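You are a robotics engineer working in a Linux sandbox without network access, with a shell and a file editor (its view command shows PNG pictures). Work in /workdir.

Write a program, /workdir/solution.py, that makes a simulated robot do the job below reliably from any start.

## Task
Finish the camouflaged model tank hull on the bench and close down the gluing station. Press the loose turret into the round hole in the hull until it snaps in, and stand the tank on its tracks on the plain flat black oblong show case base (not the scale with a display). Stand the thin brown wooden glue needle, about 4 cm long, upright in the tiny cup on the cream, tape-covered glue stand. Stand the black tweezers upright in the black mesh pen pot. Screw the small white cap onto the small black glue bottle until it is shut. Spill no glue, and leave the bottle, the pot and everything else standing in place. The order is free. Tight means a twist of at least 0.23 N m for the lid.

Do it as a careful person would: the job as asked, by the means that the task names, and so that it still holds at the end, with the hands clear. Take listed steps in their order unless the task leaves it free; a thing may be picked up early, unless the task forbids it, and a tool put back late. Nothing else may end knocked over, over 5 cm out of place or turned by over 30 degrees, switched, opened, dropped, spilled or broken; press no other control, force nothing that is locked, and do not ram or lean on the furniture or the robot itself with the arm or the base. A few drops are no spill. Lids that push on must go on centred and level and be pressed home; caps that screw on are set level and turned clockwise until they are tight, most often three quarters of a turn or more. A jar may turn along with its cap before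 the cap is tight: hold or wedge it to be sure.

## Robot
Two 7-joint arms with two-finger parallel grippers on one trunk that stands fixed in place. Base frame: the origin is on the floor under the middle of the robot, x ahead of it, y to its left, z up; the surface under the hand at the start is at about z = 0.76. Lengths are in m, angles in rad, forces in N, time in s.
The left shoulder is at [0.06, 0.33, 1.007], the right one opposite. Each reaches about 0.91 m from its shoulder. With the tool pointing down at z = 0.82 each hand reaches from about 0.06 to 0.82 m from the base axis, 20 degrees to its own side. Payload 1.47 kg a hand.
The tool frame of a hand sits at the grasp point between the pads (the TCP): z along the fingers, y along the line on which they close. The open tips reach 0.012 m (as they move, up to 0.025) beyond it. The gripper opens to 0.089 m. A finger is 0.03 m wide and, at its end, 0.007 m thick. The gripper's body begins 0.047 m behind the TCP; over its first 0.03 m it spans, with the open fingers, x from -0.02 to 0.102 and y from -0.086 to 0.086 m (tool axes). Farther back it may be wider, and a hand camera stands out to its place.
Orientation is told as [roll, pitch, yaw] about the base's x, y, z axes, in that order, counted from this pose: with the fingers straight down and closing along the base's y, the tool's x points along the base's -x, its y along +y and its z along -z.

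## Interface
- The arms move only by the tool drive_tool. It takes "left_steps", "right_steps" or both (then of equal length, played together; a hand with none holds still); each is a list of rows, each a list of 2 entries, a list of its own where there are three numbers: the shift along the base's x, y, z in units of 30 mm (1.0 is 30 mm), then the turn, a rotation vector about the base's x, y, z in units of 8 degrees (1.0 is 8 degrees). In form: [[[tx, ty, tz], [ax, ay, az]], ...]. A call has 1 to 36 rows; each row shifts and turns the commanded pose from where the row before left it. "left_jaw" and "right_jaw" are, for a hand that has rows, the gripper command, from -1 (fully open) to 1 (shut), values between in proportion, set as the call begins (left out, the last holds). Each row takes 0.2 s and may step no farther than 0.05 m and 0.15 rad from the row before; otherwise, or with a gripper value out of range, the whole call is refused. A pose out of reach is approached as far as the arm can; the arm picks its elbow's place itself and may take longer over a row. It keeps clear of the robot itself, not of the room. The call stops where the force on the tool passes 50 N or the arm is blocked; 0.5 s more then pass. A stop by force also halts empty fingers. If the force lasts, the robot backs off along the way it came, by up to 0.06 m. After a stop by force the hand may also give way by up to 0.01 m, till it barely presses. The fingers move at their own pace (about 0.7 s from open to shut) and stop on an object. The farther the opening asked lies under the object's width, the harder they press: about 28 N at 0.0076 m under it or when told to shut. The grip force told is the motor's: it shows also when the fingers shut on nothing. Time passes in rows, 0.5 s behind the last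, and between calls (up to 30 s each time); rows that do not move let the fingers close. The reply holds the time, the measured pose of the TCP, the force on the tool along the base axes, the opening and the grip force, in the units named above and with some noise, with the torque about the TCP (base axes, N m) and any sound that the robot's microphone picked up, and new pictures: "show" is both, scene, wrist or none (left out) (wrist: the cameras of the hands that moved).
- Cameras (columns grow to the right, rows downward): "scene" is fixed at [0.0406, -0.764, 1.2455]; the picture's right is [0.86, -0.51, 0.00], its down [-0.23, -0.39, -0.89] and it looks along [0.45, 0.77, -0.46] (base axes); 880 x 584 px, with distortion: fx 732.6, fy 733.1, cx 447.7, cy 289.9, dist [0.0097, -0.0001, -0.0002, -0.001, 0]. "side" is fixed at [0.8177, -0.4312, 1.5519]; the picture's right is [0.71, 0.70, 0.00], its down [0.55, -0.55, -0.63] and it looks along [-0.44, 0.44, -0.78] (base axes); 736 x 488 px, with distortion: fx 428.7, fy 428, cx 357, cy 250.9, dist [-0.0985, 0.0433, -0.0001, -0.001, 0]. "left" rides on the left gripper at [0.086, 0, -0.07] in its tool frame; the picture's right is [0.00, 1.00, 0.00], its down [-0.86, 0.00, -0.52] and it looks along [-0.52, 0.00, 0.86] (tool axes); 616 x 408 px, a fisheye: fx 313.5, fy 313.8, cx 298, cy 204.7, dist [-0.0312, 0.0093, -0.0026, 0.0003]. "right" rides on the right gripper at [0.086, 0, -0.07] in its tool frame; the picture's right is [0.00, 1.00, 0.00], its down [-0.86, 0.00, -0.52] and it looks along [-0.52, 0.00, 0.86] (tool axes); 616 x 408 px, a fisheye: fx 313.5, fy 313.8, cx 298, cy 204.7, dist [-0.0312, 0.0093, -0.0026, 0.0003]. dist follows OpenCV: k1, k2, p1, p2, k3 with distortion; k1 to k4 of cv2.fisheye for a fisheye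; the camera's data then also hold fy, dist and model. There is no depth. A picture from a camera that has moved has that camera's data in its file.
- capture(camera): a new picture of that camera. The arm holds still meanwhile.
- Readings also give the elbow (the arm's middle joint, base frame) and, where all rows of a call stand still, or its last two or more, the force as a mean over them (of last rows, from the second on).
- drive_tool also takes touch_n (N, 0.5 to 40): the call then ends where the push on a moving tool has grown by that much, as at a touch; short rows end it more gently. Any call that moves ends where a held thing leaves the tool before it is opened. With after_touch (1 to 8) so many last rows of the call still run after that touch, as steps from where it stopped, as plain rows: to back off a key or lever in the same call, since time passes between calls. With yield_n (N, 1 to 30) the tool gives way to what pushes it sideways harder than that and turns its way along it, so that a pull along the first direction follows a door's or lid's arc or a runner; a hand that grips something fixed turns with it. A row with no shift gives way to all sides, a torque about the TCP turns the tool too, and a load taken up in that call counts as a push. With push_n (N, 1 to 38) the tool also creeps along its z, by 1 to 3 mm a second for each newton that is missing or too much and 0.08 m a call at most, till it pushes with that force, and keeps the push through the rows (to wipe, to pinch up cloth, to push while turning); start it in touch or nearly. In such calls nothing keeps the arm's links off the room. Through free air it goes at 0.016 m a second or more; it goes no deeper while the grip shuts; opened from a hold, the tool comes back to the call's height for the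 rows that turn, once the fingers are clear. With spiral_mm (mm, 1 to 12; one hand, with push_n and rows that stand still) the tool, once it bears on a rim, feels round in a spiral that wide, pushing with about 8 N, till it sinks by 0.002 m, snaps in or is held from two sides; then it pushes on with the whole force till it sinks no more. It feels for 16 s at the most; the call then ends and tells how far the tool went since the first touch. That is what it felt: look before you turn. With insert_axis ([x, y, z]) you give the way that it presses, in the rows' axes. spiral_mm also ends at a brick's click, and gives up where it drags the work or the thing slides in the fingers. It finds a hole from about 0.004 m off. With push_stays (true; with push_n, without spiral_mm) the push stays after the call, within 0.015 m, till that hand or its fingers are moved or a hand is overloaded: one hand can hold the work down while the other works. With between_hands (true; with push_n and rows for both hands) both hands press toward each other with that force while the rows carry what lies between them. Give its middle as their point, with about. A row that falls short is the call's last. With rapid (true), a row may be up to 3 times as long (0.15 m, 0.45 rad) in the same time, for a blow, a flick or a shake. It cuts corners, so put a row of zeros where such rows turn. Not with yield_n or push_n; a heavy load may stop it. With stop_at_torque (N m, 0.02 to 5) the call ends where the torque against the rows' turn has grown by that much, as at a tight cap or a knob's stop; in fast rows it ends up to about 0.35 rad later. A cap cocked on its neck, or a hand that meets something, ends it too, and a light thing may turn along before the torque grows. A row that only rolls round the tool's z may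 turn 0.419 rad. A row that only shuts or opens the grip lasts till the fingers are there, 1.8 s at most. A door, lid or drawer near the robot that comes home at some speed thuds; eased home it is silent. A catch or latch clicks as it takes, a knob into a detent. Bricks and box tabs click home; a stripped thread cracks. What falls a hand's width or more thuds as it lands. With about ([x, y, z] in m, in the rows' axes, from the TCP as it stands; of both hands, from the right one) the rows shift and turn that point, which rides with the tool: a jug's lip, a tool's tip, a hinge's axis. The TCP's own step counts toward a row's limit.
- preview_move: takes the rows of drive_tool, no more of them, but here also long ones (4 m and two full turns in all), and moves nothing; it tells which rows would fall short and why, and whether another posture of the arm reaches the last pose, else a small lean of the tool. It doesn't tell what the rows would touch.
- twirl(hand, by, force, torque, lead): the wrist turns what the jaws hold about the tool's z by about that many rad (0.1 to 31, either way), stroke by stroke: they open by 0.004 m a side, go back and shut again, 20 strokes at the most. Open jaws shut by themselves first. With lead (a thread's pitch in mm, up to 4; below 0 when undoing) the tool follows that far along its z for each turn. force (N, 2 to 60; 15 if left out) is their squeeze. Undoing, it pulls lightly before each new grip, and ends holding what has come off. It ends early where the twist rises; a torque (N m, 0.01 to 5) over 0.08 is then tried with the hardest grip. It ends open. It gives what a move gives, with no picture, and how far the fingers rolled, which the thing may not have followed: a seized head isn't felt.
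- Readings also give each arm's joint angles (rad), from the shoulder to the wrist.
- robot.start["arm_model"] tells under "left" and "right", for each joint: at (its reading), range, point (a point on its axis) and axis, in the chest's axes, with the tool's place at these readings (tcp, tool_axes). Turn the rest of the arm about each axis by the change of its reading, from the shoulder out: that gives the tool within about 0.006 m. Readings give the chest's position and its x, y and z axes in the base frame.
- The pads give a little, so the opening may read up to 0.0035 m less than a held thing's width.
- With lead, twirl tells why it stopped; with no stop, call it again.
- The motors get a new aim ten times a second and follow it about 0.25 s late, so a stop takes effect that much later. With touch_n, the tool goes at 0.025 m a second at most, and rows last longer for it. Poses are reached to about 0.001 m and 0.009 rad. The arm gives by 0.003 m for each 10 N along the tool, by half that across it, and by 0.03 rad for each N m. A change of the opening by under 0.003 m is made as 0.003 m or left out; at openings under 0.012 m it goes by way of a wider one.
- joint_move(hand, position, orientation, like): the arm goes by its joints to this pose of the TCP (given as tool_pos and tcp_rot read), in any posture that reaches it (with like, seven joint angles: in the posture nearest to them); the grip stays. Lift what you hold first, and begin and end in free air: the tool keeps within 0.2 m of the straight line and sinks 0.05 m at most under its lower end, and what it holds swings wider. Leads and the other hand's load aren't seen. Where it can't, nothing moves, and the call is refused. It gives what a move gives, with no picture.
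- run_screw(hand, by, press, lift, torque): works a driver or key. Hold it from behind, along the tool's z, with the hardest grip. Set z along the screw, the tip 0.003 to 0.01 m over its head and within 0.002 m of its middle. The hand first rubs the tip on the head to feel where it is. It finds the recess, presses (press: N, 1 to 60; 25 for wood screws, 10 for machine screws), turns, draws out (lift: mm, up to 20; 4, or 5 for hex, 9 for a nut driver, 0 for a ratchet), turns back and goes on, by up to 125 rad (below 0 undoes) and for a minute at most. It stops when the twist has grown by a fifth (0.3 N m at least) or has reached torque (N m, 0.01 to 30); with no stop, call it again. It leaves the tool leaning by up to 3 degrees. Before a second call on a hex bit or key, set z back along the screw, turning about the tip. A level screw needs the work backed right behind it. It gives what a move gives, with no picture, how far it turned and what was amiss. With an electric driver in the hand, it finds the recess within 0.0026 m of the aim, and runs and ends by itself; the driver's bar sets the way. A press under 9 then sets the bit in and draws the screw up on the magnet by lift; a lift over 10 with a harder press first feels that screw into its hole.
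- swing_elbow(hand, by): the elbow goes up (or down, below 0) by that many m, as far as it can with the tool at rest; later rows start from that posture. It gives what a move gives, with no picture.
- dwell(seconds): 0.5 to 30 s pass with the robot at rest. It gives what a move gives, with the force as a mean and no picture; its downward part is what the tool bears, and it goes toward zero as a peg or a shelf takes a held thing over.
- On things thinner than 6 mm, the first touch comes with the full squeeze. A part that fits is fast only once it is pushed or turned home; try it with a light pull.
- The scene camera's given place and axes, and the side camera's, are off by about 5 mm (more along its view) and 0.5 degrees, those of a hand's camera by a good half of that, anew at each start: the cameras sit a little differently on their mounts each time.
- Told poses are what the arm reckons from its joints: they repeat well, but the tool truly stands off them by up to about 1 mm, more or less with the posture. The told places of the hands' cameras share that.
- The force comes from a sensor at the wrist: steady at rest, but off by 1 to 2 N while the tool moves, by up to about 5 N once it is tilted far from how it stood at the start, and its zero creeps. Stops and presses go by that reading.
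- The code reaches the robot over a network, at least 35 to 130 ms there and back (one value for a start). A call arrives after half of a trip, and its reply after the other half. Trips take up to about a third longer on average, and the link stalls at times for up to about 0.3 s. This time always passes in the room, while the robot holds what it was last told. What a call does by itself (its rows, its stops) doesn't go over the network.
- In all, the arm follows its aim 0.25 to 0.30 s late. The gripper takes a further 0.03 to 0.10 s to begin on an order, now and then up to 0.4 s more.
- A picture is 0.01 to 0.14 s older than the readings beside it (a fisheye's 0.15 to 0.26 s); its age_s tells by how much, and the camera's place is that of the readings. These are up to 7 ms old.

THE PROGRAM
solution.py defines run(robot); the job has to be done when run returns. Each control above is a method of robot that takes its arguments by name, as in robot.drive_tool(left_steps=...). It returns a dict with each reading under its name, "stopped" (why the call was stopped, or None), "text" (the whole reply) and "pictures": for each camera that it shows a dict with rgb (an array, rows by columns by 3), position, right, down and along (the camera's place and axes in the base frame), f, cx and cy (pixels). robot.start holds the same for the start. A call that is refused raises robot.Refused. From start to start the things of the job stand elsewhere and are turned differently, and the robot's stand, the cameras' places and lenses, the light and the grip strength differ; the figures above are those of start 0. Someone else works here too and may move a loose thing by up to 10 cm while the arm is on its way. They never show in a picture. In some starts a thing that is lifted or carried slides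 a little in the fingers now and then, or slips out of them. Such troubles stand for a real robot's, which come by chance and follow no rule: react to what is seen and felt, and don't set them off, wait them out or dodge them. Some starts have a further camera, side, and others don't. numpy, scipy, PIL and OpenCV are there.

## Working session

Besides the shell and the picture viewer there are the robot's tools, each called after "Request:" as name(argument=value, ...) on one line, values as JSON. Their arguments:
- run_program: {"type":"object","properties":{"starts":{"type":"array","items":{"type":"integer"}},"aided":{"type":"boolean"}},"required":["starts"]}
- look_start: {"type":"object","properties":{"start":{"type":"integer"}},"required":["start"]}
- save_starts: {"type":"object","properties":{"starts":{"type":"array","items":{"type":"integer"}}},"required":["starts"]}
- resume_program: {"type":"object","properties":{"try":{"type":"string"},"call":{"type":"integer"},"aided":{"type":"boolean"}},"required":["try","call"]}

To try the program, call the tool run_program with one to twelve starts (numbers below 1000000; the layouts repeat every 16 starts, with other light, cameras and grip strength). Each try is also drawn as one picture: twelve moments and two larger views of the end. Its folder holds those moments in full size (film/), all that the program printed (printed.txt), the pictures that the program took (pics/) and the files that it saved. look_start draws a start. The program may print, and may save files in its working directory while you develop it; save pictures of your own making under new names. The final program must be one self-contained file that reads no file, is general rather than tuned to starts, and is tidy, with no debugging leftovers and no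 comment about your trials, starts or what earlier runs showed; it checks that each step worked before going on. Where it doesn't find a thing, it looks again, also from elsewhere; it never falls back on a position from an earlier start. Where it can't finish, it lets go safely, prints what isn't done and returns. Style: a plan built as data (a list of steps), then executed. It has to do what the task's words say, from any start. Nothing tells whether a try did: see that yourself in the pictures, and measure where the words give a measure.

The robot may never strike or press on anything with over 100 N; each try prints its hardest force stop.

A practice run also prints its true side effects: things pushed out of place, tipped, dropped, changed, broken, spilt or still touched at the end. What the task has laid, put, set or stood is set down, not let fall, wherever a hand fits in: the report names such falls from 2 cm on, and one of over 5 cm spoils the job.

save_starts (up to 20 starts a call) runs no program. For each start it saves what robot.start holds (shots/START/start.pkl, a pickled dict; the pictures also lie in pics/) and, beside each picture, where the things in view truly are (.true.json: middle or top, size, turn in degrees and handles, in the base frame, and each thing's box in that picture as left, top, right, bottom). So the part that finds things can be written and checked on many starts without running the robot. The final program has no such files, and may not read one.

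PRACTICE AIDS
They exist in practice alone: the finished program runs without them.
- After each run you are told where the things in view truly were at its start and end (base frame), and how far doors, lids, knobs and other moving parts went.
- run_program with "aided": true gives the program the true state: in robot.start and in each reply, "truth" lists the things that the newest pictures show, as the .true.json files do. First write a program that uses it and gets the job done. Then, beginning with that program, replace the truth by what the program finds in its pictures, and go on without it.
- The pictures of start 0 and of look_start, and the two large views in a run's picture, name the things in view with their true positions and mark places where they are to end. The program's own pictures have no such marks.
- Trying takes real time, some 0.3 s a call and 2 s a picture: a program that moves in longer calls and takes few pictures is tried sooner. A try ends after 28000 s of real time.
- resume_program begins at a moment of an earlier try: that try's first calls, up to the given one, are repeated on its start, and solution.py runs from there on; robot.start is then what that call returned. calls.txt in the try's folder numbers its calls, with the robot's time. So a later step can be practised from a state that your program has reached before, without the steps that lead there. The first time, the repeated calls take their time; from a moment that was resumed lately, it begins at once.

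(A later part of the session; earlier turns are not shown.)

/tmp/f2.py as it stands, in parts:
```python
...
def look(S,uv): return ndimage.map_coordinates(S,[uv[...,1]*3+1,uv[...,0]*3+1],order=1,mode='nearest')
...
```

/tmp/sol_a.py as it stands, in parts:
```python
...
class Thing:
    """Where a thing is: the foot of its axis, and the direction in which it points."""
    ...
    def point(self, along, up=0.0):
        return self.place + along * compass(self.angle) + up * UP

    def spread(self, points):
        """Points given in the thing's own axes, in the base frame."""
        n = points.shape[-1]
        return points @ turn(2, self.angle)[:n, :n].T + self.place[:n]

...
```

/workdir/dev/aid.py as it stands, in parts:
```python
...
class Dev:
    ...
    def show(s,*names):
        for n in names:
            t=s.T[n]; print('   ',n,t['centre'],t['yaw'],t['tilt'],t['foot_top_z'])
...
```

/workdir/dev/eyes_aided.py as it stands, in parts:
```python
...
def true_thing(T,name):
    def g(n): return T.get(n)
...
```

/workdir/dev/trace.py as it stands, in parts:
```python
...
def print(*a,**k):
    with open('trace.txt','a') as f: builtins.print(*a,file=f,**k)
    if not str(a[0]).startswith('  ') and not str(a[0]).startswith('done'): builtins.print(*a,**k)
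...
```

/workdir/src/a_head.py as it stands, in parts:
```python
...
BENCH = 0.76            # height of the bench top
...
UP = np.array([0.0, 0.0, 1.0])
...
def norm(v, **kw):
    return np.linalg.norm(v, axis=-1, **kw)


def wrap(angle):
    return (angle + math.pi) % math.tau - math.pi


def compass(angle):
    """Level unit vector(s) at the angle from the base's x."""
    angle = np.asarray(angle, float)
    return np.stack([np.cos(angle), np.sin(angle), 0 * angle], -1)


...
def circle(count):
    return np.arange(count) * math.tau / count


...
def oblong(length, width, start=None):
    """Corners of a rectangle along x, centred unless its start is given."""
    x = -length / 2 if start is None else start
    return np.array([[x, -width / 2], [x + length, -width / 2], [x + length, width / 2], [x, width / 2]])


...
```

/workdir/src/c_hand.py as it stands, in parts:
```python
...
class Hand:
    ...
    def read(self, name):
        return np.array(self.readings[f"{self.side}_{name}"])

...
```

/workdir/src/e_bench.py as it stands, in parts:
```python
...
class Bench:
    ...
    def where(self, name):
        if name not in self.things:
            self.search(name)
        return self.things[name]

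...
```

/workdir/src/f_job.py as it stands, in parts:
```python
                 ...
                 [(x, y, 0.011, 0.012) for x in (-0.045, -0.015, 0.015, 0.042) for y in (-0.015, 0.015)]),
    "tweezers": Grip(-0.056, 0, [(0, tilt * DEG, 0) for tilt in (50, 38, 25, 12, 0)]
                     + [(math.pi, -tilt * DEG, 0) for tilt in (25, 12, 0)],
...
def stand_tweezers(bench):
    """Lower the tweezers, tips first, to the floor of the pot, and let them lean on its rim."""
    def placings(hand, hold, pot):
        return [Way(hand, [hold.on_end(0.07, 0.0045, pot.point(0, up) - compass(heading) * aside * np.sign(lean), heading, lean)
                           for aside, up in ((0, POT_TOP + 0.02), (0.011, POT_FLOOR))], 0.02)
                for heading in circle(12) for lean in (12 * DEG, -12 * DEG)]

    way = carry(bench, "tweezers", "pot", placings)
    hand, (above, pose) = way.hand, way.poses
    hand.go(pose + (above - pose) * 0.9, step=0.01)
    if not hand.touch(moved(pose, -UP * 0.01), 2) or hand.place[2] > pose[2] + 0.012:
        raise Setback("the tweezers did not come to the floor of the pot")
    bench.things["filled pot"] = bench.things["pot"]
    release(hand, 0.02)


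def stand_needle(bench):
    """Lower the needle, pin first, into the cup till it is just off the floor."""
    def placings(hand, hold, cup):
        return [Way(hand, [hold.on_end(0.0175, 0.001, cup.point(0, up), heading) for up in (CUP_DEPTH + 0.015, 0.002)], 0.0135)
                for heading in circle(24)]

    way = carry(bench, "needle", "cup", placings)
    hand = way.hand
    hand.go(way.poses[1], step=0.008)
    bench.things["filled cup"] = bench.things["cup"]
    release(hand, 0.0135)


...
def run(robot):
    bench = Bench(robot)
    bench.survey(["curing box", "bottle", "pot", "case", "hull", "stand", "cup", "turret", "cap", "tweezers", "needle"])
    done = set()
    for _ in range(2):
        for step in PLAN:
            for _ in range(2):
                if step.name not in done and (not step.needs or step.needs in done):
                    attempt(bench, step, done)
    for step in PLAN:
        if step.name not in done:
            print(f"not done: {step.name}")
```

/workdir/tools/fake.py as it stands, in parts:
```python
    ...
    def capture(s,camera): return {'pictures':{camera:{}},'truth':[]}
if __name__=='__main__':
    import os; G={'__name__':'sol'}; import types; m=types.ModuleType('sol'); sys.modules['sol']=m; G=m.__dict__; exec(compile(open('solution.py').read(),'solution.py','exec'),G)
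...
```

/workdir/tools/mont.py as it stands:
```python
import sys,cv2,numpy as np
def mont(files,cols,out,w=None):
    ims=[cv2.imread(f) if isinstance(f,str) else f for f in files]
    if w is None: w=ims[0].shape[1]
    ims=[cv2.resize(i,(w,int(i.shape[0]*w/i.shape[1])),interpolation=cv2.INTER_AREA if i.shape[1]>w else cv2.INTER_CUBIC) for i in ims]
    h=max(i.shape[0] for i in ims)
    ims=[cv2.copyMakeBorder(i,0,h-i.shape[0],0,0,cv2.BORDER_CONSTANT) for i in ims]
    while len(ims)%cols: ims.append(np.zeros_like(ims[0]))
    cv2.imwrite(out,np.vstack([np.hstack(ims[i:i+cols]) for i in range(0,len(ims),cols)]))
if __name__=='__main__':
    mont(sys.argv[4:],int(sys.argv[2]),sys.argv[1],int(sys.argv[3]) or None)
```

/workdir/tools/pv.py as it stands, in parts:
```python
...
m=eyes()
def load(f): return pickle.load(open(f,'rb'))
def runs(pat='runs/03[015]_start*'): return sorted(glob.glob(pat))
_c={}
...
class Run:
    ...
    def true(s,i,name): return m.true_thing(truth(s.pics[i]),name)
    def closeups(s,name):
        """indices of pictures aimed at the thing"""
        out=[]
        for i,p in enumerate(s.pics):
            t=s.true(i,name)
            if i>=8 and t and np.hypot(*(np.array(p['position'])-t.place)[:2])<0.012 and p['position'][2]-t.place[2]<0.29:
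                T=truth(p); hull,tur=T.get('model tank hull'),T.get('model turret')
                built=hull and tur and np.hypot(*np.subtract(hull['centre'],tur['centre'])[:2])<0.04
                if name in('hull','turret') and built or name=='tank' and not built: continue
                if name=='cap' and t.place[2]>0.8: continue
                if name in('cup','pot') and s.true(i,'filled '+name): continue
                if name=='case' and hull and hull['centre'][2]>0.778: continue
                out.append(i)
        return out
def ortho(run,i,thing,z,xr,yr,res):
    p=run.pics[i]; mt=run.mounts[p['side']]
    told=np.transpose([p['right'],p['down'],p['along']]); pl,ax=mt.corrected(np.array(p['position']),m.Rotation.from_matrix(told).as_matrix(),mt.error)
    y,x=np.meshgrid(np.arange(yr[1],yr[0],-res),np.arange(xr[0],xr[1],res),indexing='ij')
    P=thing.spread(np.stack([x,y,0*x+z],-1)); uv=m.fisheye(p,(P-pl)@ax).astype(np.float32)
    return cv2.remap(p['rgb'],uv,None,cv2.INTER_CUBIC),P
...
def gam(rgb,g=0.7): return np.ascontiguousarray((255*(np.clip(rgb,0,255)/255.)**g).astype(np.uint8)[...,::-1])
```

View /workdir/view/a.png

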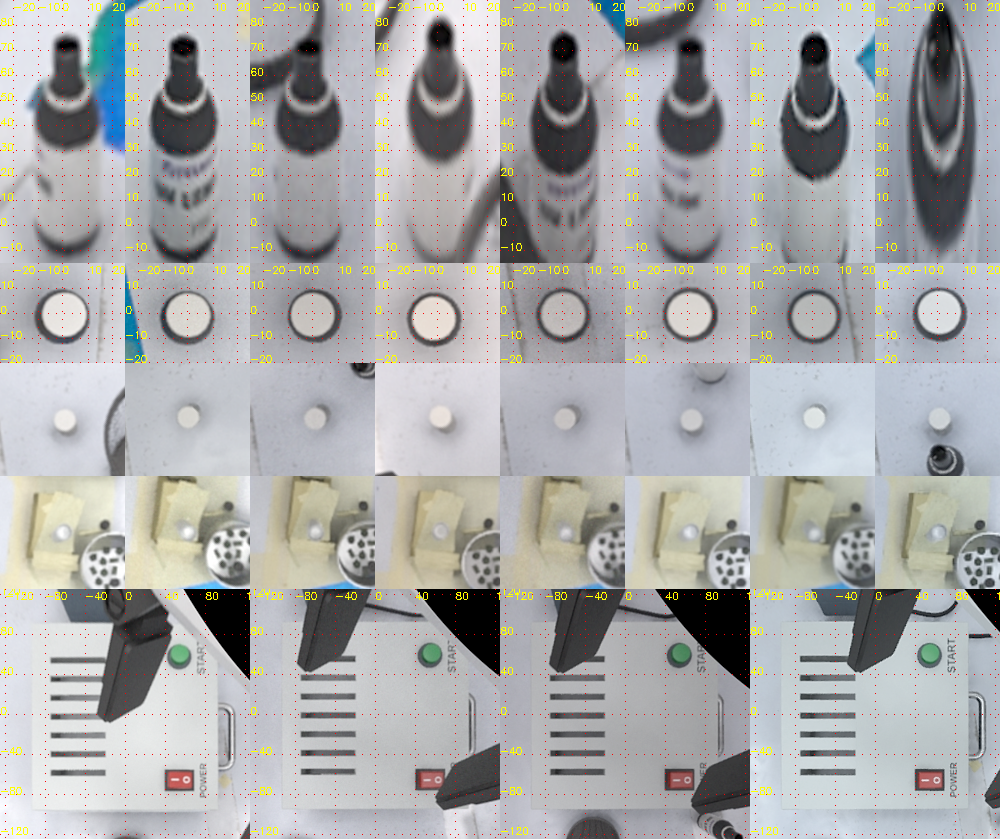

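```bash
cd /workdir; cat > src/d2_eyes.py <<'EOF'

# ---------------------------------------------------------------------------------------- sight

EYE = np.array([0.0861, 0.0, -0.0695])      # place and axes of a hand's camera in tool axes
EYE_AXES = np.array([[0, 1, 0], [-0.857, 0, -0.516], [-0.516, 0, 0.857]]).T
LIGHT, YELLOW, RED, STREAK = range(4)       # the channels of a view, all on a logarithmic scale


def mirrored(points):
    return np.vstack([points, np.multiply(points, [1, -1, 1])])


def fisheye(lens, rays):
    """The pixels at which rays, given in the camera's axes, show."""
    aside = np.maximum(norm(rays[..., :2]), 1e-9)
    angle = np.arctan2(aside, rays[..., 2])
    radius = angle * np.polyval([*lens["dist"][::-1], 1], angle ** 2)
    return rays[..., :2] * (radius / aside)[..., None] * [lens["f"], lens["fy"]] + [lens["cx"], lens["cy"]]


def values_at(image, pixels):
    return ndimage.map_coordinates(image, [pixels[..., 1], pixels[..., 0]], order=1, mode="nearest")


def corrected(place, axes, error):
    return place + axes @ error[:3], axes @ Rotation.from_rotvec(error[3:]).as_matrix()


class Mount:
    """How a hand's camera truly sits, judged by where the open fingers show in pictures of different places."""

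    EDGES = mirrored(np.vstack([np.linspace((0.015, 0.0464, 0.012), (0.015, 0.05, 0.012), 4),
                                np.linspace((0.011, 0.0443, 0.0124), (-0.012, 0.0443, 0.0124), 8),
                                np.linspace((-0.015, 0.0443, 0.008), (-0.015, 0.0443, -0.021), 8),
                                np.linspace((0.015, 0.0516, 0.01), (0.015, 0.0516, 0.001), 5)]))
    PADS = mirrored(np.linspace((0, 0.0444, 0.005), (0, 0.0444, -0.02), 10))
    FINGER = np.array([(x, y, z) for x in (-0.016, 0.016) for y, z in ((0.0435, 0.0135), (0.053, 0.0135), (0.0435, -0.04), (0.06, -0.04))])
    KNUCKLES = np.array([(0.012, y, z) for y, z in ((0.05, -0.02), (0.09, -0.02), (0.11, -0.06), (0.05, -0.06))])
    BODY_ROW = 360                          # the gripper's body fills the picture from this row on

    def __init__(self, pictures):
        self.lens = pictures[0]
        brightest = np.max([picture["rgb"].max(2) for picture in pictures], 0).astype(np.float32)
        halfway = (np.percentile(values_at(brightest, self.pixels(self.PADS, np.zeros(6))), 25) + np.median(brightest)) / 2
        dark = cv2.resize(brightest, None, fx=3, fy=3, interpolation=cv2.INTER_CUBIC) < halfway
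        outside = (ndimage.distance_transform_edt(~dark) - ndimage.distance_transform_edt(dark)) / 3

        def misfit(error):
            return values_at(outside, 3 * self.pixels(self.EDGES, error) + 1)

        shifts = np.mgrid[-6:7, -6:7, -4:5, :1, :1, :1].reshape(6, -1).T * [0.0015, 0.0015, 0.003, 0, 0, 0]
        rough = min(shifts, key=lambda error: np.minimum(abs(misfit(error)), 4).sum())
        self.error = least_squares(lambda error: np.r_[misfit(error) / 0.5, error / 0.004], rough,
                                   x_scale=0.001, loss="soft_l1").x
        self.hidden = np.zeros(brightest.shape, np.uint8)
        self.hidden[self.BODY_ROW:] = 1
        for part in (self.FINGER, self.KNUCKLES):
            for corners in np.split(self.pixels(mirrored(part), self.error), 2):
                cv2.fillConvexPoly(self.hidden, cv2.convexHull(np.round(corners).astype(np.int32)), 1)

    def pixels(self, points, error):
        place, axes = corrected(EYE, EYE_AXES, error)
        return fisheye(self.lens, (points - place) @ axes)


class View:
    """A picture redrawn as a plain camera in the same place would see it, looking straight down.

    Places on the bench are complex numbers here: x + iy.
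    """

    FOCUS, HALF = 320, 330                  # in pixels

    def __init__(self, picture, mount):
        told = Rotation.from_matrix(np.transpose([picture["right"], picture["down"], picture["along"]])).as_matrix()
        place, axes = corrected(np.array(picture["position"]), told, mount.error)
        self.spot, self.height = complex(*place[:2]), place[2]
        y, x = np.mgrid[-self.HALF:self.HALF + 1, -self.HALF:self.HALF + 1] / self.FOCUS
        pixels = fisheye(picture, np.stack([x, y, -np.ones_like(x)], -1) @ axes).astype(np.float32)
        colours = np.log(cv2.GaussianBlur(picture["rgb"].astype(np.float32), None, 0.6) + 12)
        red, green, blue = cv2.split(colours)
        light = colours.max(2)
        channels = light, (red + green) / 2 - blue, red - green, abs(green - cv2.GaussianBlur(green, None, 1.5))
        self.channels = [cv2.remap(np.where(mount.hidden, np.nan, channel), pixels, None, cv2.INTER_LINEAR, borderValue=np.nan)
                         for channel in channels]

    def sample(self, channel, points, spots, angles, foot):
        """The channel at a thing's points (columns) for each of its poses (rows); nan where they don't show."""
        scale = (self.FOCUS / (self.height - foot - points[:, 2])).astype(np.float32)
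        offsets = np.exp(1j * angles[:, None]).astype(np.complex64) * (points[:, 0] + 1j * points[:, 1]).astype(np.complex64)
        pixels = ((spots - self.spot)[:, None].astype(np.complex64) + offsets) * scale + self.HALF * (1 + 1j)
        pixels = pixels.view(np.float32).reshape(len(spots), -1, 2)
        return np.vstack([cv2.remap(self.channels[channel], pixels[first:first + 30000], None, cv2.INTER_LINEAR, borderValue=np.nan)
                          for first in range(0, len(spots), 30000)])


@dataclass
class Cue:
    """Points of a thing that differ in a channel from their partners round it: fully so by `full`, not at all by `none`.

    Of several sets of partners the most telling counts, since the thing itself may hide some.
    """
    channel: int
    points: np.ndarray
    partners: list
    full: float
    none: float = 0.0

    def strength(self, view, *poses):
        own = view.sample(self.channel, self.points, *poses)
        shares = [(own - view.sample(self.channel, partners, *poses) - self.none) / (self.full - self.none)
                  for partners in self.partners]
        share = np.clip(np.fmax.reduce(shares), -1, 1)
        shown = np.isfinite(share)
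        count = shown.sum(1)
        return np.where(count >= 0.55 * shown.shape[1], np.nansum(share, 1) / np.maximum(count, 1), np.nan)


@dataclass
class Sighting:
    score: float
    spot: complex
    angle: float


@dataclass
class Look:
    """What a thing looks like from above.  Its first cue is the same however the thing is turned."""
    cues: list
    turns: int = 1                          # how many directions have to be tried
    step: float = 0.002                     # and how closely spaced the places
    foot: float = BENCH
    reversible: bool = False

    def scores(self, view, spots, angles):
        """From 0 to 1 for each pose, nan where too little of the thing would show."""
        return np.prod([np.maximum(cue.strength(view, spots, angles, self.foot), 0) for cue in self.cues], 0) ** (1 / len(self.cues))

    def settled(self, view, spot, angle):
        """The middle of the poses that fit best close to the given one; None if they don't show."""
        turning = (self.turns > 1) * 4
        x, y, turned = np.mgrid[-7:8, -7:8, -turning:turning + 1].reshape(3, -1)
        for fineness in (0.3, 0.2):
            spots = spot + (x + 1j * y) * self.step * fineness
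            angles = angle + turned * math.tau / self.turns * fineness
            scores = self.scores(view, spots, angles)
            if np.isnan(scores).mean() > 0.5:
                return None
            best = np.nanmax(scores)
            weights = np.exp((np.nan_to_num(scores) - best) / 0.015)
            spot, angle = np.average(spots, weights=weights), np.average(angles, weights=weights)
        return Sighting(float(best), spot, float(angle))

    def sightings(self, view, middle, radius, count):
        """The places within the radius of the middle where the view looks most like the thing."""
        x, y = np.mgrid[-radius:radius:self.step, -radius:radius:self.step].reshape(2, -1)
        spots = middle + (x + 1j * y)[np.hypot(x, y) < radius]
        rough = np.nan_to_num(self.cues[0].strength(view, spots, np.zeros(1), self.foot))
        spots = spots[np.argsort(-rough)[:np.clip((rough > 0.4).sum(), 1, 2000)]]
        spots, angles = np.repeat(spots, self.turns), np.tile(circle(self.turns), len(spots))
        scores, found = np.nan_to_num(self.scores(view, spots, angles)), []
        while len(found) < count and scores.max() > 0.3:
            best = scores.argmax()
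            found.append(self.settled(view, spots[best], angles[best]))
            scores[(abs(spots - spots[best]) < 4 * self.step) & (np.cos(angles - angles[best]) > 0)] = 0
        return sorted(filter(None, found), key=lambda sighting: -sighting.score)


# The points of the looks are written in mm.

def dots(*points):
    return np.array(points) / 1000


def ring(radius, z, count=16):
    return (radius * compass(circle(count)) + z * UP) / 1000


def frame(back, front, half, z):
    """Points along the four sides of an oblong."""
    sides = np.linspace((back, half, z), (front, half, z), 10)[1:-1]
    return mirrored(np.vstack([sides, [(x, share * half, z) for x in (back, front) for share in (0.2, 0.6)]])) / 1000


def strip(xs, ys, z):
    """Points on both sides of the x axis."""
    return mirrored(np.transpose(np.broadcast_arrays(xs, ys, z))) / 1000


BLADES = np.array([-68, -60, -52, -42, -30, -18, -6, 6, 18, 30, 42, 51]), np.array([0, 0, 0, 0.4, 1.2, 2, 2.7, 3.2, 3.5, 3.5, 3.3, 3])
TURRET_SIDES = np.array([-25, -25, -20, -13, -1, 5, 10, 14]), np.array([3, 9, 14.7, 16, 16, 15.5, 12, 7.5])
TURRET_NORMALS = np.array([-1, -1, -0.25, 0, 0, 0.1, 0.72, 0.72]), np.array([0, 0, 0.97, 1, 1, 1, 0.7, 0.7])
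SLOTS = np.array([(x, y, 105) for x in (-122, -107, -92) for y in np.arange(-117, 0, 19)]) / 1000
HULL_CUES = [Cue(YELLOW, frame(-51, 42, 21.5, 22), [frame(-56, 47, 26, 22), frame(-58, 51, 28, 0)], 0.12),
             Cue(LIGHT, strip([-46, -46, -41, -41], [6, 12, 6, 12], 22), [strip(-33, [6, 12, 6, 12], 22)], -0.12, 0.2)]
RIM_CUE = Cue(LIGHT, np.tile(ring(38, 97, 12), (2, 1)), [np.vstack([ring(33, 97, 12), ring(43, 97, 12)])], -0.4)
LOOKS = {
    "cap": Look([Cue(LIGHT, ring(7, 16), [ring(10.5, 16), ring(11, 0)], 0.16),
                 Cue(YELLOW, ring(6, 16), [ring(13, 16), ring(13, 0)], 0.04, -0.03),
                 Cue(LIGHT, ring(18, 0), [ring(11, 16), ring(11, 0)], 0.05, -0.1),
                 Cue(STREAK, ring(3, 16), [ring(8.6, 16)], -0.01, 0.01)]),
    "bottle": Look([Cue(LIGHT, ring(11.8, 46), [ring(15.5, 44)], -0.5),
                    Cue(LIGHT, ring(3, 73), [ring(16, 44)], -1.0),
                    Cue(LIGHT, ring(9, 57), [ring(11.8, 47)], 0.3, -0.2)]),
    "capped bottle": Look([Cue(LIGHT, ring(7, 78), [ring(12.3, 44)], 0.6),
                           Cue(LIGHT, ring(12.3, 44), [ring(16, 44)], -0.4)], step=0.001),
    "turret": Look([Cue(YELLOW, ring(9, 14), [ring(31, 14)], 0.12),
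                    Cue(YELLOW, strip(*np.subtract(TURRET_SIDES, np.multiply(TURRET_NORMALS, 1.8)), 14),
                        [strip(*np.add(TURRET_SIDES, np.multiply(TURRET_NORMALS, 2)), z) for z in (14, 5)], 0.16),
                    Cue(YELLOW, strip(np.arange(26, 73, 6), 0, 12), [strip(np.arange(26, 73, 6), 4.5, 12)], 0.1, -0.02)],
                   turns=120, foot=BENCH + 0.004),
    "hull": Look([Cue(LIGHT, ring(8.8, 22), [ring(12, 22)], -0.7), *HULL_CUES], turns=48),
    "tank": Look([Cue(YELLOW, ring(15, 25), [ring(62, 10)], 0.15), *HULL_CUES,
                  Cue(LIGHT, ring(6, 28), [ring(20, 22)], -0.1, -0.5)], turns=48, step=0.003),
    "case": Look([Cue(LIGHT, ring(25, 12), [ring(95, 0)], -0.4, 0.3),
                  Cue(LIGHT, frame(-76, 76, 33.5, 12), [frame(-84, 84, 41.5, z) for z in (12, 0)], -0.5)],
                 turns=60, step=0.004, reversible=True),
    "tweezers": Look([Cue(LIGHT, ring(1.5, 4), [ring(10, 4)], -0.2),
                      Cue(LIGHT, strip(*BLADES, 4), [strip(BLADES[0], BLADES[1] + 5, 4)], -0.4),
                      Cue(LIGHT, strip([-67, -67, -67, 51, 51, 51], [0, 0, 0, 3, 3, 3], 4),
                          [strip([-73, -76, -79, 58, 61, 64], [0, 0, 0, 3, 3, 3], 4)], -0.3, 0.3)], turns=180),
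    "pot": Look([RIM_CUE, Cue(LIGHT, ring(28, 4), [ring(46, 0)], -0.4)]),
    "filled pot": Look([RIM_CUE, Cue(LIGHT, strip([43, 45, 47], 0, 97), [strip([43, 45, 47], 5, 97)], -0.3)], turns=180),
    "needle": Look([Cue(YELLOW, ring(0.5, 2), [ring(9, 0)], 0.25),
                    Cue(YELLOW, strip([-5, -5, -3, 0, 3, 5, 5], 0.5, 2), [strip([-8, -5, -3, 0, 3, 5, 8], [0.5, 3.2, 3.2, 3.2, 3.2, 3.2, 0.5], 2)], 0.3),
                    Cue(RED, strip([-4, 0, 4], 0.3, 2), [strip([-4, 0, 4], 4, 2)], 0.1),
                    Cue(STREAK, strip(np.arange(10, 27, 2), 0, 1), [strip(np.arange(10, 27, 2), 3, 1)], 0.02, -0.03)],
                   turns=72, step=0.0015),
    "cup": Look([Cue(YELLOW, ring(4.8, 19), [ring(8.5, 19), ring(9, 0)], -0.12),
                 Cue(YELLOW, ring(10, 0), [ring(2, 15)], 0.12),
                 Cue(LIGHT, ring(3, 15), [ring(10, 0)], 0, -0.3)], foot=BENCH + 0.019),
    "filled cup": Look([Cue(RED, ring(0.5, 28), [ring(5.5, 28)], 0.06), Cue(YELLOW, ring(0.5, 28), [ring(5.5, 28)], 0.12)],
                       step=0.001, foot=BENCH + 0.019),
    "curing box": Look([Cue(RED, ring(4, 112), [ring(20, 105)], -0.4),
                        Cue(LIGHT, SLOTS, [SLOTS + [0, 0.0095, 0]], -0.4)], turns=180, step=0.003),
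}
EOF
cat > tools/evs.py <<'EOF'
"""evs.py [names]: survey sightings against the truth"""
from pv import *
import time
from multiprocessing import Pool
from evc import fix
names=sys.argv[1].split(',') if len(sys.argv)>1 else ['cap','bottle','turret','hull','case','tweezers','pot','needle','cup','curing box']
def one(path):
    r=Run(path); V=[r.view(i) for i in range(8)]; out={}
    for n in names:
        L=m.LOOKS[n]; t0=time.process_time(); t=fix(n,m.true_thing(r.T0,n)); c=complex(*t.place[:2])
        R=m.ranked(L,V); tr=[s for s in R if abs(s.spot-c)<0.008 and (L.turns==1 or n=='needle' or abs(np.sin((s.angle-t.angle)/(1 if L.reversible else 2)))<0.1)]; fa=[s for s in R if abs(s.spot-c)>=0.008 or s not in tr]
        out[n]=(tr[0].score if tr else 0,fa[0].score if fa else 0,abs(tr[0].spot-c)*1000 if tr else np.nan,(fa[0].spot if fa else 0),time.process_time()-t0,fa[0].spot-c if fa else 9)
    return out
if __name__=='__main__':
    P=runs(os.environ.get('RUNS','runs/03[015]_start*')); res=Pool(2).map(one,P)
    for n in names:
        a=np.array([[x[n][k] for k in(0,1,2,4)] for x in res],float); k=(a[:,0]-a[:,1]).argsort()[:3]
        print('%-11s true min %.2f med %.2f | false max %.2f med %.2f | err max %.1f | cpu %.1f | worst'%(n,a[:,0].min(),np.median(a[:,0]),a[:,1].max(),np.median(a[:,1]),np.nanmax(a[:,2]),a[:,3].mean()),
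              ' '.join('%s %.2f/%.2f@(%.3f,%.3f)%s'%(P[i][5:].replace('_start','s'),a[i,0],a[i,1],np.real(res[i][n][3]),np.imag(res[i][n][3]),'near' if abs(res[i][n][5])<0.03 else '') for i in k))
EOF
cat > tools/evc.py <<'EOF'
"""evc.py [names]: close-up sightings against the truth"""
from pv import *
from multiprocessing import Pool
from dataclasses import replace
def fix(n,t):
    if t is None: return t
    if n=='needle': return m.Thing(t.point(-0.01125),t.angle)
    if n=='curing box': return m.Thing(t.spread(np.array([0.055,0.06,0])),t.angle)
    if n=='cup': return m.Thing(t.place+[0.0021,-0.0003,0],0)
    return t
names=sys.argv[1].split(',') if len(sys.argv)>1 else ['cap','bottle','capped bottle','turret','hull','tank','case','tweezers','pot','filled pot','needle','cup','filled cup']
CONFUSE={'bottle':'capped bottle','capped bottle':'bottle','hull':'tank','tank':'hull','filled pot':'pot','filled cup':'cup'}
def close(r,n):
    if 'bottle' in n: return [(i,r.true(i,'bottle')) for i in r.closeups('bottle') if (n!='bottle')==bool(r.true(i,'cap') and r.true(i,'cap').place[2]>0.8)]
    return [(i,fix(n,r.true(i,n))) for i in r.closeups(n)]
def one(path):
    r=Run(path); out={n:[] for n in names}; neg={n:[] for n in names}
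    for n in names:
        for wrong,nn in ((0,n),(1,CONFUSE.get(n))):
            for i,t in close(r,nn) if nn else []:
                L=replace(m.LOOKS[n],foot=t.place[2]) if n=='tank' else m.LOOKS[n]; c=complex(*t.place[:2]); S=L.sightings(r.view(i),c+0.002,0.025,3)
                if wrong: neg[n].append(S[0].score if S else 0); continue
                if not S: out[n].append((0,np.nan,np.nan,np.nan,np.nan,np.nan,0,path[5:]+':%d'%i)); continue
                s=S[0]; d=s.spot-c; own=d*np.exp(-1j*t.angle); p=r.pics[i]; hd=np.array(p['down']); cam=d/-complex(*hd[:2])
                da=m.wrap(s.angle-t.angle) if not L.reversible else m.wrap(2*(s.angle-t.angle))/2
                alt=[x.score for x in S[1:] if abs(x.spot-s.spot)>0.005 or np.cos(x.angle-s.angle)<0.9 and not L.reversible]
                out[n].append((s.score,own.real*1e3,own.imag*1e3,np.degrees(da)*(L.turns>1 and 'filled' not in n),cam.real*1e3,cam.imag*1e3,max(alt,default=0),path[5:]+':%d'%i))
    return out,neg
if __name__=='__main__':
    res=Pool(2).map(one,runs(os.environ.get('RUNS','runs/03[015]_start*')))
    for n in names:
        rows=[x for o,_ in res for x in o[n]]; a=np.array([x[:7] for x in rows],float); neg=[x for _,g in res for x in g[n]]
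        e=np.hypot(a[:,1],a[:,2]); k=a[:,0].argmin(); j=np.nanargmax(e)
        print('%-13s n%2d min %.2f (%s) med %.2f alt-gap %.2f neg %.2f | own %s sd %s | hand %s sd %s | max %.1f (%s) %.0f deg'%(n,len(a),a[k,0],rows[k][7],np.median(a[:,0]),(a[:,0]-a[:,6]).min(),max(neg,default=0),np.round(np.nanmean(a[:,1:4],0),1),np.round(np.nanstd(a[:,1:4],0),1),np.round(np.nanmean(a[:,4:6],0),1),np.round(np.nanstd(a[:,4:6],0),1),e[j],rows[j][7],np.nanmax(abs(a[:,3]))))
EOF
cat >> src/d2_eyes.py <<'EOF'


def ranked(look, views):
    """Sightings of a thing, the best first, each judged by all views that show its place."""
    candidates, judged = [], []
    for view in views:
        candidates += look.sightings(view, view.spot, 0.3, 3)
    for candidate in sorted(candidates, key=lambda sighting: -sighting.score):
        if all(abs(candidate.spot - other.spot) > 0.006 or math.cos(candidate.angle - other.angle) < 0 for other in judged):
            seen = [(look.settled(view, candidate.spot, candidate.angle), abs(candidate.spot - view.spot))
                    for view in views if abs(candidate.spot - view.spot) < 0.32]
            scores, weights = zip((candidate.score, 1), *((sighting.score, (0.1 + aside) ** -2) for sighting, aside in seen if sighting))
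            judged.append(replace(candidate, score=np.average(scores, weights=weights)))
    return sorted(judged, key=lambda sighting: -sighting.score)
EOF
export OMP_NUM_THREADS=1; time python tools/evc.py
```

```text
cap           n17 min 1.00 (035_start13:9) med 1.00 alt-gap 0.44 neg 0.00 | own [-0.2  0.4  0. ] sd [0.7 0.6 0. ] | hand [0.6 0. ] sd [0.5 0.6] | max 1.7 (035_start5:9) 0 deg
bottle        n17 min 0.97 (035_start5:8) med 1.00 alt-gap 0.55 neg 0.00 | own [0.1 0.2 0. ] sd [0.6 1.  0. ] | hand [ 0.1 -0. ] sd [0.8 0.8] | max 2.3 (031_start2:8) 0 deg
capped bottle n17 min 1.00 (031_start5:10) med 1.00 alt-gap 1.00 neg 1.00 | own [ 0.2 -0.3  0. ] sd [0.8 0.8 0. ] | hand [0.4 0.3] sd [0.6 0.9] | max 2.7 (035_start7:10) 0 deg
turret        n21 min 0.99 (035_start14:15) med 1.00 alt-gap 0.33 neg 0.00 | own [ 0.3  0.9 -0.3] sd [0.7 1.  0.2] | hand [-0.3 -0.9] sd [0.7 1. ] | max 3.2 (035_start9:15) 1 deg
hull          n22 min 0.93 (035_start5:16) med 0.99 alt-gap 0.08 neg 0.50 | own [1.2 0.2 0.2] sd [0.5 0.7 0.3] | hand [0.9 0. ] sd [0.8 0.9] | max 2.4 (035_start5:14) 1 deg
tank          n35 min 0.88 (035_start5:20) med 0.97 alt-gap 0.02 neg 0.87 | own [ 0.8 -0.2  0.1] sd [0.8 0.6 0.7] | hand [0.4 0.1] sd [1.1 0.6] | max 2.2 (031_start5:15) 2 deg
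case          n18 min 0.78 (035_start14:18) med 1.00 alt-gap 0.03 neg 0.00 | own [-0.3  0.   0.2] sd [1.  0.9 0.8] | hand [ 0.3 -0.2] sd [0.8 1. ] | max 3.2 (035_start15:16) 2 deg
tweezers      n19 min 0.89 (035_start8:20) med 0.97 alt-gap 0.03 neg 0.00 | own [0.3 1.7 0.1] sd [1.4 0.8 0.4] | hand [0.2 0.9] sd [1.4 1.7] | max 4.8 (035_start8:20) 1 deg
pot           n19 min 0.98 (031_start2:21) med 1.00 alt-gap 0.53 neg 0.00 | own [ 0.3 -0.   0. ] sd [0.5 0.7 0. ] | hand [0.4 0.2] sd [0.5 0.6] | max 1.7 (035_start8:19) 0 deg
filled pot    n16 min 0.99 (031_start2:23) med 1.00 alt-gap 0.40 neg 0.83 | own [0.2 0.2 0. ] sd [0.7 0.4 0. ] | hand [0.2 0. ] sd [0.5 0.6] | max 1.5 (035_start9:23) 0 deg
needle        n20 min 0.94 (031_start3:12) med 1.00 alt-gap 0.04 neg 0.00 | own [-0.1  0.3  0.3] sd [0.6 0.6 0.4] | hand [-0.1  0.3] sd [0.6 0.6] | max 1.5 (031_start6:13) 1 deg
cup           n22 min 0.98 (035_start10:11) med 1.00 alt-gap 0.25 neg 0.00 | own [-0.3  0.2  0. ] sd [0.6 0.5 0. ] | hand [-0.1 -0. ] sd [0.7 0.6] | max 1.9 (031_start6:12) 0 deg
filled cup    n14 min 1.00 (030_start1:21) med 1.00 alt-gap 0.20 neg 0.82 | own [ 2.1 -0.8  0. ] sd [7.2 6.2 0. ] | hand [1.6 0.1] sd [6.5 7.1] | max 12.9 (035_start12:13) 0 deg
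real	0m41.925s
user	1m12.678s
sys	0m6.299s
```

```bash
cd /workdir; python - <<'EOF'
s=open('src/d2_eyes.py').read()
s=s.replace(", 0) for cue in self.cues], 0) ** (1 / len(self.cues))",", 0) for cue in self.cues], 0)")
s=s.replace("scores.max() > 0.3:","scores.max() > 0.08:").replace("- best) / 0.015)","- best) / 0.03)")
s=s.replace('''Look([Cue(LIGHT, ring(7, 78), [ring(12.3, 44)], 0.6),
''','''Look([Cue(LIGHT, ring(3, 78), [ring(12.3, 44)], 0.6), Cue(LIGHT, ring(7.5, 78), [ring(12.3, 44)], 0.6),
''')
s=s.replace('''Look([Cue(LIGHT, ring(8.8, 22), [ring(12, 22)], -0.7), *HULL_CUES], turns=48)''','''Look([Cue(LIGHT, ring(8.8, 22), [ring(12, 22)], -0.7), Cue(LIGHT, ring(9.7, 22), [ring(11, 22)], -1.0, 1.5),
                  *HULL_CUES], turns=48)''')
s=s.replace("frame(-51, 42, 21.5, 22), [frame(-56, 47, 26, 22), frame(-58, 51, 28, 0)]","frame(-50, 42, 21.5, 22), [frame(-55, 47.5, 26, 22), frame(-58, 51, 28, 0)]")
s=s.replace("Cue(LIGHT, ring(6, 28), [ring(20, 22)], -0.1, -0.5)","Cue(LIGHT, ring(6, 28), [ring(20, 22)], -0.15, -0.35)")
open('src/d2_eyes.py','w').write(s)
s=open('tools/evc.py').read()
s=s.replace("if abs(x.spot-s.spot)>0.005 or np.cos(x.angle-s.angle)<0.9 and not L.reversible]","if abs(x.spot-s.spot)>0.012 or np.cos(x.angle-s.angle)<0.5 and not L.reversible]")
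s=s.replace("alt-gap %.2f neg","alt-gap %.2f (%s) neg").replace("(a[:,0]-a[:,6]).min(),","(a[:,0]-a[:,6]).min(),rows[(a[:,0]-a[:,6]).argmin()][7],").replace("path[5:]+':%d'%i","path[5:].replace('_start','s')+':%d'%i")
open('tools/evc.py','w').write(s)
EOF
export OMP_NUM_THREADS=1; python tools/evc.py; time python tools/evs.py
```

```text
cap           n17 min 0.99 (035s13:9) med 1.00 alt-gap 0.90 (035s8:9) neg 0.00 | own [-0.2  0.3  0. ] sd [0.6 0.6 0. ] | hand [0.5 0. ] sd [0.5 0.6] | max 1.6 (035s5:9) 0 deg
bottle        n17 min 0.88 (035s5:8) med 0.99 alt-gap 0.88 (035s5:8) neg 0.00 | own [0.1 0.2 0. ] sd [0.6 1.  0. ] | hand [ 0.1 -0. ] sd [0.8 0.8] | max 2.3 (035s12:8) 0 deg
capped bottle n17 min 0.99 (031s5:10) med 1.00 alt-gap 0.99 (031s5:10) neg 0.10 | own [ 0.2 -0.3  0. ] sd [0.8 0.8 0. ] | hand [0.4 0.2] sd [0.6 0.9] | max 2.6 (035s12:10) 0 deg
turret        n21 min 0.97 (031s3:15) med 0.99 alt-gap 0.68 (035s14:15) neg 0.00 | own [ 0.4  0.9 -0.3] sd [0.8 1.  0.2] | hand [-0.4 -0.9] sd [0.8 1. ] | max 3.2 (035s9:15) 1 deg
hull          n22 min 0.78 (035s5:16) med 0.97 alt-gap 0.20 (035s5:16) neg 0.00 | own [0.7 0.2 0.2] sd [0.4 0.7 0.5] | hand [0.7 0.1] sd [0.6 0.6] | max 1.9 (035s5:14) 1 deg
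tank          n35 min 0.60 (035s11:20) med 0.91 alt-gap 0.16 (031s5:16) neg 0.60 | own [ 0.3 -0.2  0.1] sd [0.8 0.6 0.8] | hand [0.5 0. ] sd [0.8 0.6] | max 1.9 (035s15:18) 2 deg
case          n18 min 0.61 (035s14:18) med 1.00 alt-gap 0.13 (035s11:18) neg 0.00 | own [-0.3 -0.   0.2] sd [1.  0.9 0.7] | hand [ 0.3 -0.2] sd [0.8 1. ] | max 3.2 (035s15:16) 2 deg
tweezers      n19 min 0.72 (035s8:20) med 0.91 alt-gap 0.08 (035s8:20) neg 0.00 | own [0.3 1.7 0.1] sd [1.5 0.8 0.4] | hand [0.2 0.9] sd [1.5 1.7] | max 5.0 (035s8:20) 1 deg
pot           n19 min 0.95 (031s2:21) med 1.00 alt-gap 0.78 (035s4:19) neg 0.00 | own [ 0.3 -0.   0. ] sd [0.5 0.7 0. ] | hand [0.4 0.2] sd [0.5 0.6] | max 1.7 (035s8:19) 0 deg
filled pot    n16 min 0.97 (031s2:23) med 1.00 alt-gap 0.65 (035s12:21) neg 0.69 | own [0.2 0.2 0. ] sd [0.7 0.4 0. ] | hand [0.2 0. ] sd [0.5 0.6] | max 1.5 (035s9:23) 0 deg
needle        n20 min 0.79 (031s3:12) med 1.00 alt-gap 0.13 (031s3:12) neg 0.00 | own [-0.1  0.3  0.3] sd [0.6 0.6 0.4] | hand [-0.1  0.3] sd [0.6 0.6] | max 1.5 (031s6:13) 1 deg
cup           n22 min 0.94 (035s10:11) med 0.99 alt-gap 0.56 (035s14:11) neg 0.00 | own [-0.4  0.3  0. ] sd [0.6 0.5 0. ] | hand [-0.2 -0. ] sd [0.7 0.6] | max 1.9 (031s6:12) 0 deg
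filled cup    n14 min 1.00 (030s1:21) med 1.00 alt-gap 0.36 (031s3:13) neg 0.67 | own [ 2.1 -0.8  0. ] sd [7.2 6.2 0. ] | hand [1.6 0.1] sd [6.5 7.1] | max 12.9 (035s12:13) 0 deg
cap         true min 0.68 med 0.76 | false max 0.55 med 0.50 | err max 4.5 | cpu 1.0 | worst 035s8 0.68/0.55@(0.699,-0.534) 031s2 0.70/0.51@(0.661,-0.508) 035s11 0.74/0.55@(0.579,-0.482)
bottle      true min 0.49 med 0.69 | false max 0.15 med 0.10 | err max 3.9 | cpu 0.6 | worst 030s1 0.49/0.15@(0.616,-0.227)near 035s13 0.58/0.11@(0.546,0.101) 031s6 0.62/0.10@(0.597,0.101)
turret      true min 0.92 med 0.94 | false max 0.48 med 0.39 | err max 3.0 | cpu 7.6 | worst 030s1 0.98/0.48@(0.199,0.451) 031s2 0.95/0.44@(0.232,-0.595) 031s3 0.93/0.42@(0.195,0.474)
hull        true min 0.67 med 0.76 | false max 0.62 med 0.45 | err max 3.2 | cpu 1.2 | worst 035s14 0.77/0.62@(0.435,0.173)near 035s12 0.68/0.42@(0.342,0.051)near 031s2 0.67/0.41@(0.393,0.050)near
case        true min 0.65 med 1.00 | false max 1.00 med 0.88 | err max 7.6 | cpu 3.9 | worst 035s15 0.93/0.94@(0.292,0.230)near 030s1 1.00/1.00@(0.342,0.174)near 035s13 1.00/1.00@(0.318,0.274)near
tweezers    true min 0.63 med 0.78 | false max 0.88 med 0.66 | err max 4.8 | cpu 12.0 | worst 035s12 0.65/0.88@(0.403,-0.567) 035s14 0.65/0.66@(0.204,-0.195)near 035s8 0.63/0.61@(0.252,0.453)
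pot         true min 0.51 med 0.64 | false max 0.25 med 0.11 | err max 4.3 | cpu 0.7 | worst 035s8 0.52/0.25@(0.698,-0.246)near 035s5 0.54/0.17@(0.639,-0.170)near 035s9 0.51/0.10@(0.723,-0.257)near
needle      true min 0.00 med 0.00 | false max 0.91 med 0.85 | err max 3.5 | cpu 4.3 | worst 030s1 0.00/0.88@(0.469,0.203) 035s10 0.00/0.87@(0.469,0.302) 035s12 0.00/0.87@(0.468,0.251)
cup         true min 0.00 med 0.00 | false max 1.00 med 1.00 | err max 3.8 | cpu 1.0 | worst 031s2 0.00/1.00@(0.083,-0.490) 031s3 0.00/1.00@(0.067,-0.474) 031s5 0.00/1.00@(0.076,-0.444)
curing box  true min 0.00 med 0.00 | false max 0.54 med 0.41 | err max 3.7 | cpu 2.0 | worst 035s12 0.00/0.54@(0.374,-0.261) 035s4 0.00/0.47@(0.452,-0.048) 035s14 0.00/0.44@(0.334,-0.238)
real	5m28.684s
user	9m23.041s
sys	0m53.743s
```

```bash
cd /workdir; python - <<'EOF'
s=open('src/d2_eyes.py').read()
old=s[s.index('    def scores(self, view'):s.index('    def settled(')]
new='''    def scores(self, view, spots, angles, least=-1.0):
        """From 0 to 1 for each pose, nan where too little of the thing would show; exact only from least on."""
        scores = np.ones(len(spots))
        for cue in self.cues[::-1]:
            live = scores > least
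            if live.any():
                scores[live] *= np.maximum(cue.strength(view, spots[live], angles[live], self.foot), 0)
        return scores

'''
s=s.replace(old,new)
s=s.replace("np.nan_to_num(self.scores(view, spots, angles)), []","np.nan_to_num(self.scores(view, spots, angles, FAINT)), []").replace("scores.max() > 0.08:","scores.max() > FAINT:")
s=s.replace("LIGHT, YELLOW, RED, STREAK = range(4) ","FAINT = 0.15                                # a score that isn't worth a second look\nLIGHT, YELLOW, RED, STREAK = range(4) ")
s=s.replace("        spots = middle + (x + 1j * y)[np.hypot(x, y) < radius]\n","        spots = middle + (x + 1j * y)[np.hypot(x, y) < radius]\n        spots = spots[(spots.real > 0.14) & (abs(spots.imag) < 0.55)]\n")
open('src/d2_eyes.py','w').write(s)
EOF
cat > tools/cues.py <<'EOF'
"""cues.py name [every]: strengths of the cues at the true pose in the survey views"""
from pv import *
from evc import fix
n=sys.argv[1]; L=m.LOOKS[n]; ims=[]
for path in runs(os.environ.get('RUNS','runs/03[015]_start*'))[::int(sys.argv[2]) if len(sys.argv)>2 else 3]:
    r=Run(path); t=fix(n,m.true_thing(r.T0,n)); c=complex(*t.place[:2]); o=[]
    for i in range(8):
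        v=r.view(i)
        if abs(v.spot-c)<0.32:
            s=L.settled(v,c,t.angle)
            if s: o.append('d%.2f %s'%(abs(v.spot-c),np.round([q.strength(v,np.array([s.spot]),np.array([s.angle]),L.foot)[0] for q in L.cues],2))); ims.append(gam(ortho(r,i,t,L.cues[0].points[0,2],(-.03,.03),(-.03,.03),.0006)[0]))
            else: o.append('d%.2f -'%abs(v.spot-c))
    print(path[5:],*o)
ims=ims[:24]; ims+=[0*ims[0]]*(-len(ims)%12); cv2.imwrite(f'/tmp/{n}.png',np.vstack([np.hstack(ims[k:k+12]) for k in range(0,len(ims),12)]))
EOF
export OMP_NUM_THREADS=1; for n in needle cup "curing box" cap; do python tools/cues.py "$n" 4; done; python -c "
import cv2,numpy as np
cv2.imwrite('view/a.png',np.vstack([cv2.imread(f'/tmp/{n}.png') for n in ('needle','cup','curing box','cap')]))"
```

```text
030_start1 d0.27 - d0.22 -Traceback (most recent call last):
  File "/workdir/tools/cues.py", line 11, in <module>
    if s: o.append('d%.2f %s'%(abs(v.spot-c),np.round([q.strength(v,np.array([s.spot]),np.array([s.angle]),L.foot)[0] for q in L.cues],2))); ims.append(gam(ortho(r,i,t,L.cues[0].points[0,2],(-.03,.03),(-.03,.03),.0006)[0]))
                                                                                                                                                            ~~~~~^^^^^^^^^^^^^^^^^^^^^^^^^^^^^^^^^^^^^^^^^^^^^^^^^^^^^^^^^
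  File "/workdir/tools/pv.py", line 42, in ortho
    told=np.transpose([p['right'],p['down'],p['along']]); pl,ax=mt.corrected(np.array(p['position']),m.Rotation.from_matrix(told).as_matrix(),mt.error)
                                                                ^^^^^^^^^^^^
AttributeError: 'Mount' object has no attribute 'corrected'
Traceback (most recent call last):
  File "/workdir/tools/cues.py", line 11, in <module>
    if s: o.append('d%.2f %s'%(abs(v.spot-c),np.round([q.strength(v,np.array([s.spot]),np.array([s.angle]),L.foot)[0] for q in L.cues],2))); ims.append(gam(ortho(r,i,t,L.cues[0].points[0,2],(-.03,.03),(-.03,.03),.0006)[0]))
                                                                                                                                                            ~~~~~^^^^^^^^^^^^^^^^^^^^^^^^^^^^^^^^^^^^^^^^^^^^^^^^^^^^^^^^^
  File "/workdir/tools/pv.py", line 42, in ortho
    told=np.transpose([p['right'],p['down'],p['along']]); pl,ax=mt.corrected(np.array(p['position']),m.Rotation.from_matrix(told).as_matrix(),mt.error)
                                                                ^^^^^^^^^^^^
AttributeError: 'Mount' object has no attribute 'corrected'
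Traceback (most recent call last):
  File "/workdir/tools/cues.py", line 11, in <module>
    if s: o.append('d%.2f %s'%(abs(v.spot-c),np.round([q.strength(v,np.array([s.spot]),np.array([s.angle]),L.foot)[0] for q in L.cues],2))); ims.append(gam(ortho(r,i,t,L.cues[0].points[0,2],(-.03,.03),(-.03,.03),.0006)[0]))
                                                                                                                                                            ~~~~~^^^^^^^^^^^^^^^^^^^^^^^^^^^^^^^^^^^^^^^^^^^^^^^^^^^^^^^^^
  File "/workdir/tools/pv.py", line 42, in ortho
    told=np.transpose([p['right'],p['down'],p['along']]); pl,ax=mt.corrected(np.array(p['position']),m.Rotation.from_matrix(told).as_matrix(),mt.error)
                                                                ^^^^^^^^^^^^
AttributeError: 'Mount' object has no attribute 'corrected'
Traceback (most recent call last):
  File "/workdir/tools/cues.py", line 11, in <module>
    if s: o.append('d%.2f %s'%(abs(v.spot-c),np.round([q.strength(v,np.array([s.spot]),np.array([s.angle]),L.foot)[0] for q in L.cues],2))); ims.append(gam(ortho(r,i,t,L.cues[0].points[0,2],(-.03,.03),(-.03,.03),.0006)[0]))
                                                                                                                                                            ~~~~~^^^^^^^^^^^^^^^^^^^^^^^^^^^^^^^^^^^^^^^^^^^^^^^^^^^^^^^^^
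  File "/workdir/tools/pv.py", line 42, in ortho
    told=np.transpose([p['right'],p['down'],p['along']]); pl,ax=mt.corrected(np.array(p['position']),m.Rotation.from_matrix(told).as_matrix(),mt.error)
                                                                ^^^^^^^^^^^^
AttributeError: 'Mount' object has no attribute 'corrected'
[ WARN:0@0.015] global loadsave.cpp:275 findDecoder imread_('/tmp/needle.png'): can't open/read file: check file path/integrity
[ WARN:0@0.015] global loadsave.cpp:275 findDecoder imread_('/tmp/cup.png'): can't open/read file: check file path/integrity
[ WARN:0@0.015] global loadsave.cpp:275 findDecoder imread_('/tmp/curing box.png'): can't open/read file: check file path/integrity
[ WARN:0@0.015] global loadsave.cpp:275 findDecoder imread_('/tmp/cap.png'): can't open/read file: check file path/integrity
Traceback (most recent call last):
  File "<string>", line 3, in <module>
    cv2.imwrite('view/a.png',np.vstack([cv2.imread(f'/tmp/{n}.png') for n in ('needle','cup','curing box','cap')]))
    ~~~~~~~~~~~^^^^^^^^^^^^^^^^^^^^^^^^^^^^^^^^^^^^^^^^^^^^^^^^^^^^^^^^^^^^^^^^^^^^^^^^^^^^^^^^^^^^^^^^^^^^^^^^^^^^
cv2.error: OpenCV(4.12.0) :-1: error: (-5:Bad argument) in function 'imwrite'
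> Overload resolution failed:
>  - img data type = object is not supported
>  - Expected Ptr<cv::UMat> for argument 'img'
```

```bash
cd /workdir; sed -i 's/mt\.corrected/m.corrected/' tools/pv.py; sed -i "s/else: o.append('d%.2f -'%abs(v.spot-c))/else: pass/" tools/cues.py; export OMP_NUM_THREADS=1; for n in needle cup "curing box" cap; do echo $n; python tools/cues.py "$n" 4 2>&1 | tail -5; done; python -c "
import cv2,numpy as np
cv2.imwrite('view/a.png',np.vstack([cv2.imread(f'/tmp/{n}.png')[:100] for n in ('needle','cup','curing box','cap')]))"
```

```text
needle
030_start1 d0.26 [0.99 0.4  0.57 0.93] d0.07 [1.   0.74 0.98 0.9 ] d0.19 [1.   0.54 0.81 0.77]
031_start6 d0.16 [0.93 0.36 0.6  0.59] d0.31 [0.48 0.17 0.39 0.83] d0.08 [1.   0.52 0.8  0.66]
035_start13 d0.17 [1.   0.59 0.74 0.6 ] d0.10 [1.   0.79 0.96 0.78]
035_start5 d0.15 [1.   0.43 0.73 0.79] d0.31 [0.73 0.31 0.48 0.59] d0.28 [0.84 0.36 0.55 0.64] d0.08 [1.   0.62 0.87 0.73]
035_start9 d0.21 [1.   0.46 0.65 0.94] d0.03 [1.   0.71 0.95 0.86] d0.23 [0.78 0.29 0.54 0.58]
cup
030_start1 d0.31 [0.96 0.87 0.98] d0.19 [1.   0.82 1.  ] d0.24 [1.   0.81 1.  ] d0.01 [1. 1. 1.]
031_start6 d0.22 [1.   0.82 1.  ] d0.11 [1.   0.79 1.  ] d0.22 [1.   0.8  0.99] d0.12 [1.   0.79 1.  ]
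035_start13 d0.26 [0.95 0.82 0.97] d0.09 [1.   0.91 1.  ] d0.27 [0.85 0.75 1.  ] d0.11 [1.   0.81 1.  ]
035_start5 d0.22 [1.   0.83 0.99] d0.11 [0.99 0.8  1.  ] d0.22 [1.   0.81 0.98] d0.12 [1.   0.79 1.  ]
035_start9 d0.24 [1.   0.85 1.  ] d0.15 [1.   0.8  0.99] d0.08 [1.   0.89 1.  ]
curing box
030_start1
031_start6 d0.12 [1. 1.]
035_start13
035_start5 d0.12 [1. 1.]
035_start9
cap
030_start1 d0.12 [0.84 1.   0.92 1.  ]
031_start6 d0.28 [0.85 1.   0.98 0.77] d0.26 [0.88 1.   0.99 0.99] d0.17 [0.82 1.   0.93 0.99] d0.09 [0.92 1.   0.96 1.  ] d0.21 [0.84 1.   0.96 1.  ]
035_start13 d0.31 [0.97 1.   1.   0.99] d0.22 [0.8  1.   0.96 0.85] d0.19 [0.76 1.   0.82 0.87] d0.13 [0.89 1.   0.9  0.99]
035_start5 d0.26 [0.9  1.   1.   0.99] d0.17 [0.86 1.   0.93 1.  ] d0.09 [0.98 1.   0.98 1.  ] d0.21 [0.88 1.   0.97 1.  ]
035_start9 d0.23 [0.87 1.   0.95 0.78] d0.12 [0.94 1.   0.9  1.  ] d0.13 [0.8  1.   0.92 0.89]
```

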